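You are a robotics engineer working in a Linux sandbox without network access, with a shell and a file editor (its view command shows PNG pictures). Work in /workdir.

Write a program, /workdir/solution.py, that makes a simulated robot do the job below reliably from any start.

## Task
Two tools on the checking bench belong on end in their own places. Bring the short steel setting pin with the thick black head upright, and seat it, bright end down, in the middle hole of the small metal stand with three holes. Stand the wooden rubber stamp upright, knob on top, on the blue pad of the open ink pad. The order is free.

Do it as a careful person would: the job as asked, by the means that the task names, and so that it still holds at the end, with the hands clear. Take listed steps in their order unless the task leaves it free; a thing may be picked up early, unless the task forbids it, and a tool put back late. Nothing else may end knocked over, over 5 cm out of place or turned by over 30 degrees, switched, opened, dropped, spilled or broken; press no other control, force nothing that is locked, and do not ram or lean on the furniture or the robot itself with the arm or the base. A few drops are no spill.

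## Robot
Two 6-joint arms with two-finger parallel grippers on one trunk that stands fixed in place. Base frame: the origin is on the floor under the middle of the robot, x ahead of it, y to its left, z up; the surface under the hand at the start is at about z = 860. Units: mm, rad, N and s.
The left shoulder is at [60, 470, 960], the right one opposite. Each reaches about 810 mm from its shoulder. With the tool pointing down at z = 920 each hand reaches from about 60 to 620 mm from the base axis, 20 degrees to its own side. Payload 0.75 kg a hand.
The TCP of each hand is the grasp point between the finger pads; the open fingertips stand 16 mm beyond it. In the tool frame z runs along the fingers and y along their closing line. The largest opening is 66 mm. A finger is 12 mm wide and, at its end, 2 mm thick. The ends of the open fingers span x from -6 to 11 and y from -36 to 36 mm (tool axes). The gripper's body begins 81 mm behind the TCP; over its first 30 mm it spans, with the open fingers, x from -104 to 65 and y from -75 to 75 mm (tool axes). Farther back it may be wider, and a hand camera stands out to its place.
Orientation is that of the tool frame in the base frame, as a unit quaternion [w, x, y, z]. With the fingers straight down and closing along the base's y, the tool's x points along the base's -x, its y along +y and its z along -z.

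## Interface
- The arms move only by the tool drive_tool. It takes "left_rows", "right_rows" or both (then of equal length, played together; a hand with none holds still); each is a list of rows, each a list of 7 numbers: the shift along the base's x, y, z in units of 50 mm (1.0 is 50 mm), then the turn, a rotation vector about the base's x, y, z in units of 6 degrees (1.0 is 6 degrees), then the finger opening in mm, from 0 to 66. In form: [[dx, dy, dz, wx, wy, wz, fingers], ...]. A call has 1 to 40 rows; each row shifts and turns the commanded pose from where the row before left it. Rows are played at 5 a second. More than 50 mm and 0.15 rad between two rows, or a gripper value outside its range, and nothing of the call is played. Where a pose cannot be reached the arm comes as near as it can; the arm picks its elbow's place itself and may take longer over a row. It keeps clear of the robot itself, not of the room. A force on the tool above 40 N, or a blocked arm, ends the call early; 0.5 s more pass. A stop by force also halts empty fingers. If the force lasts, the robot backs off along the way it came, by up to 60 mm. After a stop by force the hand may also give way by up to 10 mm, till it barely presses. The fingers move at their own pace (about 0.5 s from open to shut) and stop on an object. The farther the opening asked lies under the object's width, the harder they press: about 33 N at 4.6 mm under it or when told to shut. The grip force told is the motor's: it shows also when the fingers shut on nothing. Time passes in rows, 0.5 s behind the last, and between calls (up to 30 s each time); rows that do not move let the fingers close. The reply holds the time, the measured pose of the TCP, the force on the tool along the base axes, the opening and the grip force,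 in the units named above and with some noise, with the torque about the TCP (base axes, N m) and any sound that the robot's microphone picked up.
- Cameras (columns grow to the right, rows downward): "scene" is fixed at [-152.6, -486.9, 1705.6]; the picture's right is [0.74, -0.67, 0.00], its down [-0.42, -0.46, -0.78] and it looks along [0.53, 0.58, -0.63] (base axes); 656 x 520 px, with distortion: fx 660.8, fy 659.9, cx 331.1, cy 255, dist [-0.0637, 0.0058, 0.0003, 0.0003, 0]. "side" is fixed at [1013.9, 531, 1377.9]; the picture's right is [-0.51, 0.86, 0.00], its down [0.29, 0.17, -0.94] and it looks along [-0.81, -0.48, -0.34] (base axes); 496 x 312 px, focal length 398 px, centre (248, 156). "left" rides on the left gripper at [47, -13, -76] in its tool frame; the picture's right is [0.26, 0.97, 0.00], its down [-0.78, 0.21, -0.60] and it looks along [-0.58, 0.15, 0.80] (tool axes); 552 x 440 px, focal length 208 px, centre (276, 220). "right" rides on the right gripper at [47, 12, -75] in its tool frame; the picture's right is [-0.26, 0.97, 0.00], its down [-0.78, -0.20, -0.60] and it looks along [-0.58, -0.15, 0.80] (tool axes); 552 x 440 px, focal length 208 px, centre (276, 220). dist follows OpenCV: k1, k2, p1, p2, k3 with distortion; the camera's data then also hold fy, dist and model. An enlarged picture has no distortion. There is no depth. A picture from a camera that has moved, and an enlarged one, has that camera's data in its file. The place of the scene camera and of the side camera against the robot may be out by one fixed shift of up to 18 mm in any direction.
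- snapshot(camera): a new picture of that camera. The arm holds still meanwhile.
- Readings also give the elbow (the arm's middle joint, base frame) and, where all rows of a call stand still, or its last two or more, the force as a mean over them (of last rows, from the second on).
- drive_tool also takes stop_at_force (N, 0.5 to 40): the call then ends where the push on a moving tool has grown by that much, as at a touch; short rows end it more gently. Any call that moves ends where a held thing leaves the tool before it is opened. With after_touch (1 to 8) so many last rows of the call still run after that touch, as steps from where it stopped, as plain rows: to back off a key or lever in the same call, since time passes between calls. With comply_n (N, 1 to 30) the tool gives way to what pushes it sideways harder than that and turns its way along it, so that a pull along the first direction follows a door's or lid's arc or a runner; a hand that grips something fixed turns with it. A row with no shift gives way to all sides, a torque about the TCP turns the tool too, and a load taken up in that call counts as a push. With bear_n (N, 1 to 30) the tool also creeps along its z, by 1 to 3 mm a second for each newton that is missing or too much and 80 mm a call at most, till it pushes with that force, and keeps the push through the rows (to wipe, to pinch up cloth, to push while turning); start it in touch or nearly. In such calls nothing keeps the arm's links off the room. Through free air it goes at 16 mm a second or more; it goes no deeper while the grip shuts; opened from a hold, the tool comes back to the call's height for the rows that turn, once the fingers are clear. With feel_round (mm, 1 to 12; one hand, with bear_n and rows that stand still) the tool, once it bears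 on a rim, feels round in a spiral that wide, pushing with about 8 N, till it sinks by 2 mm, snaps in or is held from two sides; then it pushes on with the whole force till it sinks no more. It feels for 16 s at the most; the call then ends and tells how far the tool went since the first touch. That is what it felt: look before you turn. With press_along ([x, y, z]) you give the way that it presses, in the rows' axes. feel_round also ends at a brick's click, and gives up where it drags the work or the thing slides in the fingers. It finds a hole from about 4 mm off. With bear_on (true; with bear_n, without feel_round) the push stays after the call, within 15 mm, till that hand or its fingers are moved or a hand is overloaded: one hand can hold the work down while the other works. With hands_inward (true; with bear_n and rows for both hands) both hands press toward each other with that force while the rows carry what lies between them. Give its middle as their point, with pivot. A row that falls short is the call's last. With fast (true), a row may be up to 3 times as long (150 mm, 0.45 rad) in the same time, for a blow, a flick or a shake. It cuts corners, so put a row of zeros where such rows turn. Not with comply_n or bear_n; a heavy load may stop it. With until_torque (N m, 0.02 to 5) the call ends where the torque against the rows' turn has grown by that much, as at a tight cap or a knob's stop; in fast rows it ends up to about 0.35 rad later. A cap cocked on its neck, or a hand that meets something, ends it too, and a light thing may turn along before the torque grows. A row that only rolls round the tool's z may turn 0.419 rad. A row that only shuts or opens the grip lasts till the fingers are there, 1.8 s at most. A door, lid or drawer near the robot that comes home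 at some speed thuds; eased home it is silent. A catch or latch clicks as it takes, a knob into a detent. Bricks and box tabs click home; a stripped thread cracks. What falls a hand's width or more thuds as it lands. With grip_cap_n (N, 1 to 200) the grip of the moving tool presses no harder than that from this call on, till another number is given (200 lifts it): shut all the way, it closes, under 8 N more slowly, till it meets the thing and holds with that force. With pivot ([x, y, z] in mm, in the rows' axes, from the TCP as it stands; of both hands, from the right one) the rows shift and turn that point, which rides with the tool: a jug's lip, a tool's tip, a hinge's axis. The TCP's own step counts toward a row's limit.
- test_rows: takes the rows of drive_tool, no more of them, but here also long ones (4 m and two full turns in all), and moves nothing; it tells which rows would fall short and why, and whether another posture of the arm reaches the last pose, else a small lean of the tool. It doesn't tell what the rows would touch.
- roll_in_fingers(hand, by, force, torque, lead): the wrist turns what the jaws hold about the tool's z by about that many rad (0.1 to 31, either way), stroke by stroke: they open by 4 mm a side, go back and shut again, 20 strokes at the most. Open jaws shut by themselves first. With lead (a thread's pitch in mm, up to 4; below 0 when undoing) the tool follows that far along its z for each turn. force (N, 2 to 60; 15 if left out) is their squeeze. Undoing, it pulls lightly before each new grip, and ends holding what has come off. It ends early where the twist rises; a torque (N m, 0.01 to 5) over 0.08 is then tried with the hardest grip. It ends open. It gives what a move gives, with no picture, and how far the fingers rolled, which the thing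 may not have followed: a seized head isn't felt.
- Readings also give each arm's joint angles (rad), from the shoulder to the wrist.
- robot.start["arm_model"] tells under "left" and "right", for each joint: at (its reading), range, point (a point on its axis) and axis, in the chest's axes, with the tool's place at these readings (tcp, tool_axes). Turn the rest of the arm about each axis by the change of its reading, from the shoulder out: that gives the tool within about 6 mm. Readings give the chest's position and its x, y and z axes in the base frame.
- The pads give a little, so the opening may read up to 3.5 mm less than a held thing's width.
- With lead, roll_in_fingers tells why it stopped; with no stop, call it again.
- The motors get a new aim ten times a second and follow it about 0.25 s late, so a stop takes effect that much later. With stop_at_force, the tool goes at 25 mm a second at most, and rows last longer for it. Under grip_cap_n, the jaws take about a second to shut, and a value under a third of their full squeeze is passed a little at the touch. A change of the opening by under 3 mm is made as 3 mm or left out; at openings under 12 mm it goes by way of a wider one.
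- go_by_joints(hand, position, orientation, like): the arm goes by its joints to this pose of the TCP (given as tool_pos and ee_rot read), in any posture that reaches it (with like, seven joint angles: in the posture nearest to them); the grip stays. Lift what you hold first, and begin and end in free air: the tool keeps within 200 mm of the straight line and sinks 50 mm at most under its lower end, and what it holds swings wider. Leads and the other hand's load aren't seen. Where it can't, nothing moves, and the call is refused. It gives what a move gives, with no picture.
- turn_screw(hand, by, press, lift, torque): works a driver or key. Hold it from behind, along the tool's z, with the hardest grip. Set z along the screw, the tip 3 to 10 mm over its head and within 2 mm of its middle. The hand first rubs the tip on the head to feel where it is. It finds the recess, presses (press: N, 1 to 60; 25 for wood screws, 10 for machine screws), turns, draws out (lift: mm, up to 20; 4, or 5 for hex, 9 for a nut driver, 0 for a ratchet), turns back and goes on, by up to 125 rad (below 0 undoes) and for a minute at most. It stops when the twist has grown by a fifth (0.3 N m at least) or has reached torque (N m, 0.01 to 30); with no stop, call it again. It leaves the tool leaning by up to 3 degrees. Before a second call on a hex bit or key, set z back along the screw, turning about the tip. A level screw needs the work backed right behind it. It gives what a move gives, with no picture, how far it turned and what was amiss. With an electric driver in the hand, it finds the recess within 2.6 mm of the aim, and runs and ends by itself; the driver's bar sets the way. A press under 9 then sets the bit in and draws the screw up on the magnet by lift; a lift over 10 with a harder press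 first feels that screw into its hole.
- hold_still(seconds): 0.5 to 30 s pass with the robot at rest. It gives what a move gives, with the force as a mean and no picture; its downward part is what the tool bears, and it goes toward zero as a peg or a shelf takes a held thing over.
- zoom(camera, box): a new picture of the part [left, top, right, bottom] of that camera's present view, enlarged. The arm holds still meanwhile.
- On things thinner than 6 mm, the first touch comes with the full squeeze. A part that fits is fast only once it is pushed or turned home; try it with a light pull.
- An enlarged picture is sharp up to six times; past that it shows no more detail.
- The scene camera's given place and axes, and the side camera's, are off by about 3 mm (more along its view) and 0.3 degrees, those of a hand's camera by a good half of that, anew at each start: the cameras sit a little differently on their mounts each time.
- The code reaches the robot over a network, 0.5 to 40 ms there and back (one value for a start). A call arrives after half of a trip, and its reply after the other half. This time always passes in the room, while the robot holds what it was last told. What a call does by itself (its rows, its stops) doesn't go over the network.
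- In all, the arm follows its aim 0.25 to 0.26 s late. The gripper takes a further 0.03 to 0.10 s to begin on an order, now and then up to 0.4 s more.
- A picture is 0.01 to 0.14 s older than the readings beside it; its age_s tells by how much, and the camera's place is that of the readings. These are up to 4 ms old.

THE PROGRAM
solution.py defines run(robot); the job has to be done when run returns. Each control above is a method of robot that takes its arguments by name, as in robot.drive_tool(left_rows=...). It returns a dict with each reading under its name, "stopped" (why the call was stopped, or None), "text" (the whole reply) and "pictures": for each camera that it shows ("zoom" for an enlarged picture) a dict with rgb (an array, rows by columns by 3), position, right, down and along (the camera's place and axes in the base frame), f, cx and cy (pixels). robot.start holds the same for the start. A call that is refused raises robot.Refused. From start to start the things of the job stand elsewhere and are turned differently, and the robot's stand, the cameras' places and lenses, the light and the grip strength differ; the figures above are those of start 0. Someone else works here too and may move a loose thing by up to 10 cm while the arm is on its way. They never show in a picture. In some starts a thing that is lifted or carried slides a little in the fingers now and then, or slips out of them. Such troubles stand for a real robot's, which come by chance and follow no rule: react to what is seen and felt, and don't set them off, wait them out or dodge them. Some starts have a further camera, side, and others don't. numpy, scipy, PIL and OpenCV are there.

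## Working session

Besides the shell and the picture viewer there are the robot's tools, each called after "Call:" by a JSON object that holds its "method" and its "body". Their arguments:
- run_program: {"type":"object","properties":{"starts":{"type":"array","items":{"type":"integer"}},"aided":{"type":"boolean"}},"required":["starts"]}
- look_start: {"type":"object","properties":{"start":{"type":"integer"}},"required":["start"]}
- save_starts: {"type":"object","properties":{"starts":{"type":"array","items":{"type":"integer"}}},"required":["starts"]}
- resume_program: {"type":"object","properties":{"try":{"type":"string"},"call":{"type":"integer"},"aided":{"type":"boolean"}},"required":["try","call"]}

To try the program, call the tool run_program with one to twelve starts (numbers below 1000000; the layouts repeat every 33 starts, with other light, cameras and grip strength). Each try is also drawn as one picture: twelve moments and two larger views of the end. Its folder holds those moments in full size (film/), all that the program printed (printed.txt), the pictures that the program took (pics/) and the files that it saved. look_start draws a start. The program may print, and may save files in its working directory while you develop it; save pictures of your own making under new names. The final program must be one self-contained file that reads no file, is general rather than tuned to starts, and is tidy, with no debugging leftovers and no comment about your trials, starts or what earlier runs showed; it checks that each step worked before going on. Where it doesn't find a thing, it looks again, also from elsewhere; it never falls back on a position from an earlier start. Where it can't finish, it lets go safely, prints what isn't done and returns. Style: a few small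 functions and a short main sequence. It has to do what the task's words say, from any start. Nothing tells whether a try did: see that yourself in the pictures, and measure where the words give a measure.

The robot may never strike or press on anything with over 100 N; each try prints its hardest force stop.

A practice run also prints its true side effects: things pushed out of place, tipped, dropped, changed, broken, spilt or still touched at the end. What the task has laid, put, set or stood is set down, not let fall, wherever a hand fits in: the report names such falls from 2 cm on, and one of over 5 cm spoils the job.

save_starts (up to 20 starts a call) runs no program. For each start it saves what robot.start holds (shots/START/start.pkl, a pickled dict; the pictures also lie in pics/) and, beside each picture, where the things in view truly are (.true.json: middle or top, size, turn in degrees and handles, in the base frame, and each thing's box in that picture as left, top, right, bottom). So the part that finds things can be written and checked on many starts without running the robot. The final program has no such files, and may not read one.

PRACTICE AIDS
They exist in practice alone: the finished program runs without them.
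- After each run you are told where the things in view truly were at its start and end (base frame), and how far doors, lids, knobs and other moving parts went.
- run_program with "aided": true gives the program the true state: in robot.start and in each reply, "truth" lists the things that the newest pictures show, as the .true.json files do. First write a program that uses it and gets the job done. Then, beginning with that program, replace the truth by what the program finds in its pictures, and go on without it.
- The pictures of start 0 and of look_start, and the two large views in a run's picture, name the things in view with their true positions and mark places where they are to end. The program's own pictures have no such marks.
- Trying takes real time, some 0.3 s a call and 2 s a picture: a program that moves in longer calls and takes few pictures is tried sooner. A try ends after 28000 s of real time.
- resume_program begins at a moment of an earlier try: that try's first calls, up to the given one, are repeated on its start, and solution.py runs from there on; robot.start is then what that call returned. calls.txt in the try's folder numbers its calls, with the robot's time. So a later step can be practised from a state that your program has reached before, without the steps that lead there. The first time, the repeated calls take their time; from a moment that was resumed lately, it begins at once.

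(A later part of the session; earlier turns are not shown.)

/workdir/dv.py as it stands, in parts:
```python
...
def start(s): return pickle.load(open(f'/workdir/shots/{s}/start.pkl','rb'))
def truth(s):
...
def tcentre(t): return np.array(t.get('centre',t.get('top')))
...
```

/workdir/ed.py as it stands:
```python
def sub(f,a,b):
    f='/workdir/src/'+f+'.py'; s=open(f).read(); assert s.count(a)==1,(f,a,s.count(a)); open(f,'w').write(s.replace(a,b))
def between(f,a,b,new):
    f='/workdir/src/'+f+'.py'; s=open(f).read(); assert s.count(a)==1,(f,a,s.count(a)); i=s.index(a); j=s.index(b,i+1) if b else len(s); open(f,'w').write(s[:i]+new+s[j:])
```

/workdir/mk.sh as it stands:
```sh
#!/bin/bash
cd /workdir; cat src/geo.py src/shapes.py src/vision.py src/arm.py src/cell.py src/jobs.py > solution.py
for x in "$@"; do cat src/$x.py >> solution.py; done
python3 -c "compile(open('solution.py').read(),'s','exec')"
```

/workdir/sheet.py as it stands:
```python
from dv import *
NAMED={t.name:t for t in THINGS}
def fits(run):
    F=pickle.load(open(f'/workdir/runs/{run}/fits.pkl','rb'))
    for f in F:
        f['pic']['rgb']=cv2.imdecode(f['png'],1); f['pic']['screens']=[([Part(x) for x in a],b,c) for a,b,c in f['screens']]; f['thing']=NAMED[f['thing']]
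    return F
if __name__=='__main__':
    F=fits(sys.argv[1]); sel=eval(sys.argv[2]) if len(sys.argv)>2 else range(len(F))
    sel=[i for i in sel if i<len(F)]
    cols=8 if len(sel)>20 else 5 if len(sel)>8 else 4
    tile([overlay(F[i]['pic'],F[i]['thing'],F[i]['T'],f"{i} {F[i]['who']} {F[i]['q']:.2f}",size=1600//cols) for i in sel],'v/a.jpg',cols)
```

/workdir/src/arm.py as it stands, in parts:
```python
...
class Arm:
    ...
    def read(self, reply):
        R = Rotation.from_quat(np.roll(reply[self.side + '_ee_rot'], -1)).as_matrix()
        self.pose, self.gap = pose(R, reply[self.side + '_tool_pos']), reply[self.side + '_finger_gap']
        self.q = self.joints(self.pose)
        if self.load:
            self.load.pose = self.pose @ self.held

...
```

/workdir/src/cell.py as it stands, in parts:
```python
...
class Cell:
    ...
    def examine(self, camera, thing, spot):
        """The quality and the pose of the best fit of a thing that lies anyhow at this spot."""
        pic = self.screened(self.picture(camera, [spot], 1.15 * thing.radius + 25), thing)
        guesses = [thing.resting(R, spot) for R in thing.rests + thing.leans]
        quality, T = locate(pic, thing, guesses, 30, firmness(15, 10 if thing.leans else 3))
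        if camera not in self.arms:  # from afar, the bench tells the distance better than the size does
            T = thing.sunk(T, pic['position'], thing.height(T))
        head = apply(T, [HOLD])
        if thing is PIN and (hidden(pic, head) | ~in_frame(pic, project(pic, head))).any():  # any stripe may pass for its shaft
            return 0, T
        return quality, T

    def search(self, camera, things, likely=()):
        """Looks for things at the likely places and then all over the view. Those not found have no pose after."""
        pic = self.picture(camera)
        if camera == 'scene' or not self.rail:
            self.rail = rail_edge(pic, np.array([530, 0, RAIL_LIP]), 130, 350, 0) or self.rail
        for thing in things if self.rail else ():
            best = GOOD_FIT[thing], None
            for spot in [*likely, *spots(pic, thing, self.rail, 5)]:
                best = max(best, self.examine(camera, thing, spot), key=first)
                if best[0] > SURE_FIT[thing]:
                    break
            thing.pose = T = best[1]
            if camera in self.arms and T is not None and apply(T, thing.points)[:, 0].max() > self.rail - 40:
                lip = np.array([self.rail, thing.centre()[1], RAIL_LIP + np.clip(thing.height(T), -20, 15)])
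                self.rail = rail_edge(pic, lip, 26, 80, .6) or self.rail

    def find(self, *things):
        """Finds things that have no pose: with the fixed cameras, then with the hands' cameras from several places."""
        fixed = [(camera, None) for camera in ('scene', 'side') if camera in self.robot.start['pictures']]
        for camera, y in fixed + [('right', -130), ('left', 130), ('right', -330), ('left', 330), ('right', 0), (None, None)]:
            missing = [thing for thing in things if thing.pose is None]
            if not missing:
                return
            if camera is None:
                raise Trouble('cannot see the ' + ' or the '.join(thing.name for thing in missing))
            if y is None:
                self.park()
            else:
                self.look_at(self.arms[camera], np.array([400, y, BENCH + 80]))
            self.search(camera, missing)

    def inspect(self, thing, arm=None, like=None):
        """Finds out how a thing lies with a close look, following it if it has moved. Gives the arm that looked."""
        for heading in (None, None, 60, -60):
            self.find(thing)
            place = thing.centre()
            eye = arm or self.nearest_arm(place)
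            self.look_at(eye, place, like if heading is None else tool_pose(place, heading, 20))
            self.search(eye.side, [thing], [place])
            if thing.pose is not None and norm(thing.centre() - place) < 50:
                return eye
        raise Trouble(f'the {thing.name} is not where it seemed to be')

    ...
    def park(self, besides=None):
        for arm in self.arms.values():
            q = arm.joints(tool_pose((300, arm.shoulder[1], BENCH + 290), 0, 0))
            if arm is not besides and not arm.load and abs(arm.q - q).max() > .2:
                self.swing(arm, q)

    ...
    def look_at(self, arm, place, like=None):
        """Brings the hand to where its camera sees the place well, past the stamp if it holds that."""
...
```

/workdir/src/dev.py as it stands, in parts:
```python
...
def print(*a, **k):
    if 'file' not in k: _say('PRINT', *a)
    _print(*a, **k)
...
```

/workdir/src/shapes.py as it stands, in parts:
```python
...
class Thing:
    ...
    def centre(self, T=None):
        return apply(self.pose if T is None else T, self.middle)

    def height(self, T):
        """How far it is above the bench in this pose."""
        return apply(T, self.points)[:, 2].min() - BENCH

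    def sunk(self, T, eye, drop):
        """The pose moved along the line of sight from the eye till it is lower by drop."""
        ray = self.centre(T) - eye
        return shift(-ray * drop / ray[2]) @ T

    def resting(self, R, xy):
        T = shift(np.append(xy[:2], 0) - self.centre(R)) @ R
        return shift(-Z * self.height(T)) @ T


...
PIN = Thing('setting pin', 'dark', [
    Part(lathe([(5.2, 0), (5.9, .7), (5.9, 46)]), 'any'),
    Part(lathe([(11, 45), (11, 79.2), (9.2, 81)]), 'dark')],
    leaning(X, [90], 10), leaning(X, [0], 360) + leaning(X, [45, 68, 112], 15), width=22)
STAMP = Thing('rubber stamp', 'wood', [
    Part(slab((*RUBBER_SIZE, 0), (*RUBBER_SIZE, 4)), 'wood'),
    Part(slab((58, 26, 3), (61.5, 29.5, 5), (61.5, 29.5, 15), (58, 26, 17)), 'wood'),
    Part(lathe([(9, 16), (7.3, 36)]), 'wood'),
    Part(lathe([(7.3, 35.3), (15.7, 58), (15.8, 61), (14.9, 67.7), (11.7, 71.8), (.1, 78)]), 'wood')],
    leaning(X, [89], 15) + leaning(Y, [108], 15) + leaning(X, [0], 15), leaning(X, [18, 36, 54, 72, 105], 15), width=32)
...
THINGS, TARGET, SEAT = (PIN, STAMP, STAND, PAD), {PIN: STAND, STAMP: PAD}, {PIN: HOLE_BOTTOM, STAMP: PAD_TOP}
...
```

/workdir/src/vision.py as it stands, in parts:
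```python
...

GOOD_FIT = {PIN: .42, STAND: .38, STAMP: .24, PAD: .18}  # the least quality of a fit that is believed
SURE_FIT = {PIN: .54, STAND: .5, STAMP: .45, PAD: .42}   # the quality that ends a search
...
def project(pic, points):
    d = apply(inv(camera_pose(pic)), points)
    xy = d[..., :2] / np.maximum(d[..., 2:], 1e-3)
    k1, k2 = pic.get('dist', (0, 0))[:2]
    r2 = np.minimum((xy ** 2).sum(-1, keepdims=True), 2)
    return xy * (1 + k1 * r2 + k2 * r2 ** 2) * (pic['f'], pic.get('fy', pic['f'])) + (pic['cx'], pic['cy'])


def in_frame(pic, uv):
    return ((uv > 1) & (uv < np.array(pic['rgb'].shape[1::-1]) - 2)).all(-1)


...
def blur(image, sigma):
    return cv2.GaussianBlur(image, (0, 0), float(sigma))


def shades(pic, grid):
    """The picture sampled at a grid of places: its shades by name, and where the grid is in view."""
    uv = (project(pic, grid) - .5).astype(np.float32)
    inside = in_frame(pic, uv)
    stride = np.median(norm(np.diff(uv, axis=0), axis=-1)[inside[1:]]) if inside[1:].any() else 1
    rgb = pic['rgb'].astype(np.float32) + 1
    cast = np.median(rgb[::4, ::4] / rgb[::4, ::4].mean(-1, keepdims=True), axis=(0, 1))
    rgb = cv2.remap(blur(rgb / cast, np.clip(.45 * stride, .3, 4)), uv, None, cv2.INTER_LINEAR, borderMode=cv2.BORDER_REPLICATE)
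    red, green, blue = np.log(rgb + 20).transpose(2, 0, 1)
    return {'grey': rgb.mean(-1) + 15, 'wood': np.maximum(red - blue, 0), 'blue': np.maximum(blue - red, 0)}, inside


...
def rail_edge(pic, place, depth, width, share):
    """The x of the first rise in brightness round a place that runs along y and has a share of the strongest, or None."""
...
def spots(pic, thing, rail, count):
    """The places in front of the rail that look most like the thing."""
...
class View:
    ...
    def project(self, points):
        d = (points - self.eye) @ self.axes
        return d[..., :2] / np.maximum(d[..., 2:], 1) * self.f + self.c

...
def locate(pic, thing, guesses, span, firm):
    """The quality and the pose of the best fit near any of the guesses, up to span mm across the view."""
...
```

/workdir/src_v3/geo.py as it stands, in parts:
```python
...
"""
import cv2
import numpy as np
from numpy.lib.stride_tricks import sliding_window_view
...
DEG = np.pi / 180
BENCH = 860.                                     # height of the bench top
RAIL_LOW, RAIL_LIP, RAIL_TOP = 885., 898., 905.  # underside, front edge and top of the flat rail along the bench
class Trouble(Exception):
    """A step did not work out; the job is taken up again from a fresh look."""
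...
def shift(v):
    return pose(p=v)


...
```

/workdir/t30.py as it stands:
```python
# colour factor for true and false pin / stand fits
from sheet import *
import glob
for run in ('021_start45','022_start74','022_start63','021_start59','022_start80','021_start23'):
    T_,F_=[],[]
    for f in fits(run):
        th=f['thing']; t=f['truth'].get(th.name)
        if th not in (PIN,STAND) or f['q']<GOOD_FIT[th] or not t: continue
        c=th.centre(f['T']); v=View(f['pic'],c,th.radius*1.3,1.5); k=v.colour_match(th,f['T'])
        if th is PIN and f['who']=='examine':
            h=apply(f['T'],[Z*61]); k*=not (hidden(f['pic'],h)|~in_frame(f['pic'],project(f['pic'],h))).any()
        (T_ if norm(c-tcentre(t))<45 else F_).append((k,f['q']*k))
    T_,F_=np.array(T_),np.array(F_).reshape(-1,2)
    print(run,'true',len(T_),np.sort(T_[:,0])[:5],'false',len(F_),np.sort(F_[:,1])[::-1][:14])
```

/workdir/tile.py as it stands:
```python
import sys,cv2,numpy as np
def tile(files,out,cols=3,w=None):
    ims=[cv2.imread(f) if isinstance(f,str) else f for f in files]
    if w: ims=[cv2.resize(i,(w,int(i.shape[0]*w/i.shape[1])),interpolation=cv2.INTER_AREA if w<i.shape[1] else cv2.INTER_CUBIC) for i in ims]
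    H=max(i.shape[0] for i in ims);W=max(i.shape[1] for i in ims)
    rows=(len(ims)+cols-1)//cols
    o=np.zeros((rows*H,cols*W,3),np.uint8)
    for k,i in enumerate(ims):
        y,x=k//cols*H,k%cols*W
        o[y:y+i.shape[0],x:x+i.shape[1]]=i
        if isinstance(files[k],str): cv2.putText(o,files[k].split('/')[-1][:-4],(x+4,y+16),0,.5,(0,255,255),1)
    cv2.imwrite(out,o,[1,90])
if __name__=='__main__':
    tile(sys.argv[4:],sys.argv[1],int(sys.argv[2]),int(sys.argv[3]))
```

```bash
cd /workdir; export OMP_NUM_THREADS=1; python3 - <<'E'
from ed import *
sub('vision',"GOOD_FIT = {PIN: .42,","GOOD_FIT = {PIN: .44,")
sub('cell',"    def search(self, camera, things, likely=()):","    def search(self, camera, things, likely=(), least=GOOD_FIT):")
sub('cell',"            best = GOOD_FIT[thing], None","            best = least[thing], None")
between('cell',"    def find(self","    def inspect(",'''    def find(self, *things):
        """Finds things that have no pose, with the fixed cameras and then with the hands' cameras from several places."""
        views = [(camera, None) for camera in ('scene', 'side') if camera in self.robot.start['pictures']]
        views += [('right', -130), ('left', 130), ('right', -330), ('left', 330), ('right', 0)]
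        for least, (camera, y) in product((SURE_FIT, GOOD_FIT), views):
            if all(thing.pose is not None for thing in things):
                return
            if y is None:
                self.park()
            else:
                self.look_at(self.arms[camera], np.array([400, y, BENCH + 80]))
            self.search(camera, [thing for thing in things if thing.pose is None], least=least)
        for thing in things:
            if thing.pose is None:
                raise Trouble(f'cannot see the {thing.name}')

''')
sub('geo',"import cv2\n","from itertools import product\n\nimport cv2\n")
E
./mk.sh dev; cat > t32.py <<'E'
from sheet import *
import dv
base=dv.shades
def make(fn):
    def sh(pic,grid):
        uv = (project(pic, grid) - .5).astype(np.float32); inside=in_frame(pic,uv)
        stride = np.median(norm(np.diff(uv, axis=0), axis=-1)[inside[1:]]) if inside[1:].any() else 1
        rgb = pic['rgb'].astype(np.float32) + 1
        cast = np.median(rgb[::4, ::4] / rgb[::4, ::4].mean(-1, keepdims=True), axis=(0, 1))
        rgb = cv2.remap(blur(rgb / cast, np.clip(.45 * stride, .3, 4)), uv, None, cv2.INTER_LINEAR, borderMode=cv2.BORDER_REPLICATE)
        r,g,b=np.log(rgb+20).transpose(2,0,1)
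        return {'grey': rgb.mean(-1) + 15, 'wood': np.maximum(fn(r,g,b), 0), 'blue': np.maximum(b-r, 0)}, inside
    return sh
V={'rb':lambda r,g,b:r-b,'rg':lambda r,g,b:2.4*(r-g),'mix':lambda r,g,b:1.9*(r-g)+.3*(g-b),'max':lambda r,g,b:np.maximum(r-b,2.2*(r-g))}
sel=[]
F=fits('020_start12'); st=[f for f in F if f['thing'] is STAMP]
sel+=[('12',f) for f in st[-40::6]]
F=fits('022_start79'); st=[f for f in F if f['thing'] is STAMP]
sel+=[('79',f) for f in st[::4]]+[('79',st[-1])]
F=fits('021_start59'); st=[f for f in F if f['thing'] is STAMP]
sel+=[('59',f) for f in st[::5]]+[('59',st[-1])]
ims=[]
for n,f in sel:
    out=[]; t=f['truth'].get(STAMP.name)
    for k,fn in V.items():
        dv.shades=make(fn)
        q,T=locate(f['pic'],STAMP,list(f['guesses']),f['span'],f['firm'])
        out.append(f'{k} {q:.2f} z{STAMP.centre(T)[2]-t["centre"][2]:4.0f} t{np.arccos(T[2,2])/DEG-t["tilt"]:3.0f}')
    print(n,f['call'],f['who'][-5:],' | '.join(out))
E
python3 t32.py
```

```text
12 219 track rb 0.38 z  -7 t -0 | rg 0.43 z  -6 t -1 | mix 0.42 z  -6 t -1 | max 0.42 z  -6 t -1
12 239 amine rb 0.31 z  -3 t  1 | rg 0.34 z  -5 t  2 | mix 0.32 z  -8 t  5 | max 0.34 z  -3 t  0
12 254 amine rb 0.32 z  -3 t  1 | rg 0.35 z -10 t  4 | mix 0.34 z -11 t  5 | max 0.35 z -11 t  4
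12 270 amine rb 0.32 z  -3 t  1 | rg 0.36 z -10 t  4 | mix 0.34 z -11 t  5 | max 0.35 z  -3 t  1
12 286 amine rb 0.32 z  -3 t  1 | rg 0.36 z -10 t  5 | mix 0.35 z -11 t  5 | max 0.36 z  -3 t  1
12 303 track rb 0.35 z  -8 t -1 | rg 0.37 z  -8 t -1 | mix 0.35 z  -8 t -2 | max 0.36 z  -8 t -1
12 319 track rb 0.34 z  -8 t -1 | rg 0.38 z  -8 t -1 | mix 0.35 z  -7 t -1 | max 0.37 z  -8 t -1
79 4 amine rb 0.53 z   4 t -4 | rg 0.54 z   5 t -4 | mix 0.54 z   5 t -4 | max 0.53 z   5 t -4
79 61 track rb 0.55 z   4 t -3 | rg 0.62 z   4 t -3 | mix 0.60 z   4 t -3 | max 0.61 z   4 t -3
79 71 _load rb 0.29 z   1 t -1 | rg 0.33 z   1 t -1 | mix 0.31 z   1 t -1 | max 0.31 z   1 t -1
79 92 track rb 0.58 z  -5 t  3 | rg 0.59 z  -4 t  3 | mix 0.58 z  -4 t  3 | max 0.57 z  -4 t  3
79 105 track rb 0.61 z  -5 t  5 | rg 0.61 z  -5 t  5 | mix 0.60 z  -5 t  4 | max 0.60 z  -5 t  4
79 118 track rb 0.62 z  -5 t  3 | rg 0.63 z  -3 t  3 | mix 0.62 z  -3 t  3 | max 0.61 z  -3 t  3
79 127 _load rb 0.50 z  -2 t  3 | rg 0.51 z  -1 t  3 | mix 0.51 z  -2 t  3 | max 0.50 z  -2 t  3
79 137 _load rb 0.59 z  -7 t  0 | rg 0.59 z  -5 t -1 | mix 0.59 z  -5 t -1 | max 0.59 z  -5 t -1
79 154 track rb 0.51 z   0 t  3 | rg 0.61 z  -1 t  1 | mix 0.59 z  -3 t  1 | max 0.60 z  -2 t  1
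59 3 amine rb 0.59 z  -4 t -1 | rg 0.59 z  -3 t -1 | mix 0.59 z  -3 t -1 | max 0.58 z  -3 t -1
59 76 track rb 0.37 z  -3 t  2 | rg 0.43 z  -2 t  2 | mix 0.41 z  -2 t  2 | max 0.42 z  -2 t  2
59 102 track rb 0.61 z   3 t  2 | rg 0.63 z   4 t  1 | mix 0.62 z   4 t  2 | max 0.62 z   4 t  1
59 126 amine rb 0.54 z  -1 t  2 | rg 0.55 z   0 t  2 | mix 0.54 z  -0 t  2 | max 0.54 z  -0 t  2
59 138 _load rb 0.56 z   1 t -0 | rg 0.54 z   1 t -0 | mix 0.55 z   1 t -0 | max 0.54 z   1 t -0
59 157 _load rb 0.54 z  -4 t  4 | rg 0.52 z  -1 t  2 | mix 0.53 z  -3 t  3 | max 0.52 z  -2 t  2
59 164 track rb 0.41 z   4 tnan | rg 0.47 z   4 tnan | mix 0.43 z   4 tnan | max 0.46 z   3 tnan/workdir/t32.py:28: RuntimeWarning: invalid value encountered in arccos
  out.append(f'{k} {q:.2f} z{STAMP.centre(T)[2]-t["centre"][2]:4.0f} t{np.arccos(T[2,2])/DEG-t["tilt"]:3.0f}')
```

```bash
cd /workdir; export OMP_NUM_THREADS=1; cat > t33.py <<'E'
from dv import *
import glob
def check(pic,tr):
    pic={**pic,'screens':[]}; rail=rail_edge(pic,np.array([530,0,RAIL_LIP]),130,350,0); out=[]
    for th in THINGS:
        sp=spots(pic,th,rail,5); d=[norm(p[:2]-tcentre(tr[th.name])[:2]) for p in sp]
        i=next((i for i,x in enumerate(d) if x<45),None); out.append(f'{i}/{len(sp)}')
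    return ' '.join(out)
import collections
for cam in ('scene','side'):
    c=collections.Counter(check(start(s)['pictures'][cam],truth(s)) for s in S if cam in start(s)['pictures']); print(cam,dict(c))
E
python3 t33.py; python3 - <<'E'
from ed import *
sub('vision',"'wood': np.maximum(red - blue, 0)","'wood': 2.4 * np.maximum(red - green, 0)")
E
python3 t33.py; python3 t30.py; ./mk.sh dev
```

```text
scene {'0/5 None/1 0/5 0/5': 1, '0/5 0/3 0/5 0/1': 1, '0/5 0/5 0/5 0/1': 5, '0/5 0/1 0/5 0/1': 13, '1/5 0/1 0/5 0/1': 2, '0/5 0/2 0/5 0/1': 3, '0/5 0/4 0/5 0/1': 1, '0/5 None/2 0/5 0/1': 1}
side {'0/5 0/1 0/5 0/1': 7, '0/5 None/1 0/5 0/1': 6, '0/5 None/2 0/5 0/1': 2, '0/5 0/2 0/5 0/1': 3, '0/5 1/3 0/5 0/1': 1, '0/5 None/3 0/5 1/2': 3, '1/5 0/1 0/5 0/1': 1, '0/5 0/2 1/5 0/1': 1, '0/5 0/4 0/5 1/3': 1, '0/5 0/1 0/5 None/5': 1, 'None/5 None/1 None/5 0/1': 1}
scene {'0/5 None/1 0/5 0/5': 1, '0/5 0/1 0/5 0/1': 23, '1/5 0/1 0/5 0/1': 2, '0/5 None/1 0/5 0/1': 1}
side {'0/5 0/1 0/5 0/1': 11, '0/5 None/2 0/5 0/1': 1, '0/5 None/1 0/5 0/1': 6, '0/5 1/2 0/5 0/1': 1, '0/5 None/2 0/5 1/2': 1, '0/5 2/3 0/5 1/2': 1, '1/5 0/1 0/5 0/1': 1, '0/5 0/1 1/5 0/1': 1, '0/5 None/3 0/5 1/2': 1, '0/5 1/4 0/5 1/3': 1, '0/5 0/1 0/5 None/5': 1, 'None/5 None/1 None/5 0/1': 1}
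021_start45 true 9 [1. 1. 1. 1. 1.] false 48 [0.5  0.48 0.47 0.47 0.47 0.46 0.45 0.45 0.45 0.44 0.37 0.37 0.26 0.25]
022_start74 true 61 [0.99 0.99 1.   1.   1.  ] false 0 []
022_start63 true 30 [1. 1. 1. 1. 1.] false 0 []
021_start59 true 40 [0.99 1.   1.   1.   1.  ] false 0 []
022_start80 true 28 [0.99 0.99 1.   1.   1.  ] false 0 []
021_start23 true 34 [1. 1. 1. 1. 1.] false 0 []
```

```bash
cd /workdir; export OMP_NUM_THREADS=1; cat > t34.py <<'E'
from dv import *
for s in S:
    pic={**start(s)['pictures']['scene'],'screens':[]}; tr=truth(s); rail=rail_edge(pic,np.array([530,0,RAIL_LIP]),130,350,0)
    sp=spots(pic,STAMP,rail,5); t=tr[STAMP.name]; d=norm(sp[0][:2]-tcentre(t)[:2])
    print(s,round(d),end=' | ') if d<35 else print('\n',s,round(d),sp[0],t['centre'],t['tilt'],rail)
E
python3 t34.py
```

```text
 0 55 [542.    94.   875.41] [492.0, 70.0, 897.0] 43 523.0
2 21 | 
 3 37 [518.    98.   875.41] [542.0, 70.0, 897.0] 43 551.0
4 30 | 6 26 | 8 27 | 9 3 | 10 10 | 11 30 | 12 18 | 13 15 | 14 13 | 15 21 | 16 6 | 17 6 | 18 26 | 19 8 | 20 32 | 22 13 | 23 22 | 25 26 | 26 8 | 27 11 | 28 27 | 29 30 | 
 30 45 [518.   108.   875.41] [485.0, 77.0, 895.0] 50 519.0
32 25 | 
```

```bash
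cd /workdir; export OMP_NUM_THREADS=1; python3 - <<'E'
from ed import *
sub('cell',"""        guesses = [thing.resting(R, spot) for R in thing.rests + thing.leans]
""","""        guesses = [shift(spot - thing.centre(R)) @ R for R in thing.rests + thing.leans]
        guesses = [thing.sunk(T, pic['position'], thing.height(T)) for T in guesses]
""")
E
./mk.sh dev; cat > summ.py <<'E'
import sys,glob,re
for d in sorted(glob.glob(f'/workdir/runs/{sys.argv[1]}_*'),key=lambda d:int(d.split('start')[1])):
    L=open(d+'/log.txt').read().splitlines(); out=[]
    for l in L:
        if ' PLAN ' in l: w=l.split(); out.append(w[-4][0]+w[-3]+('' if w[-1]=='True' else '>'))
        elif 'CONFIRMED' in l and (l.endswith('True') or 'scene' in l): out.append('ok' if l.endswith('True') else 'SCENE-NO')
        elif 'PRINT' in l: out.append('['+l.split('PRINT')[1].strip()[-42:]+']')
        elif 'Traceback' in l: out.append('CRASH')
    F=[max(abs(float(x)) for x in m.split()) for m in re.findall(r' F \[([^\]]*)\]','\n'.join(L))]
    print(d.split('/')[-1],L[-1][:11],f'F{max(F or [0]):.0f}',' '.join(out)[:int(sys.argv[2]) if len(sys.argv)>2 else 400])
E
python3 summ.py 022
```

```text
022_start63 [161 216.2] F20 r55 ok l62> l15 ok ok ok
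022_start66 [118 153.5] F24 r55 ok l62> l0 ok ok ok
022_start68 [130 161.5] F23 r55 ok l62> l0 ok ok ok
022_start69 [130 167.2] F18 r55 ok l80> l0 ok ok ok
022_start72 [124 158.2] F24 r55 ok l62> l0 ok ok ok
022_start74 [176 224.4] F22 r55 ok l70> l0 ok SCENE-NO r55 ok ok
022_start76 [122 162.6] F20 r55 ok l80> l0 ok ok ok
022_start77 [126 160.9] F20 r55 ok l70> l0 ok ok ok
022_start79 [154 209.9] F22 r55 ok l80> l0 [the fingers missed the rubber stamp] l0 [the fingers missed the rubber stamp] l0 ok ok ok
022_start80 [117 150.0] F18 r55 ok l70> [the commanded pose is now the measured one] l15 ok ok ok
```

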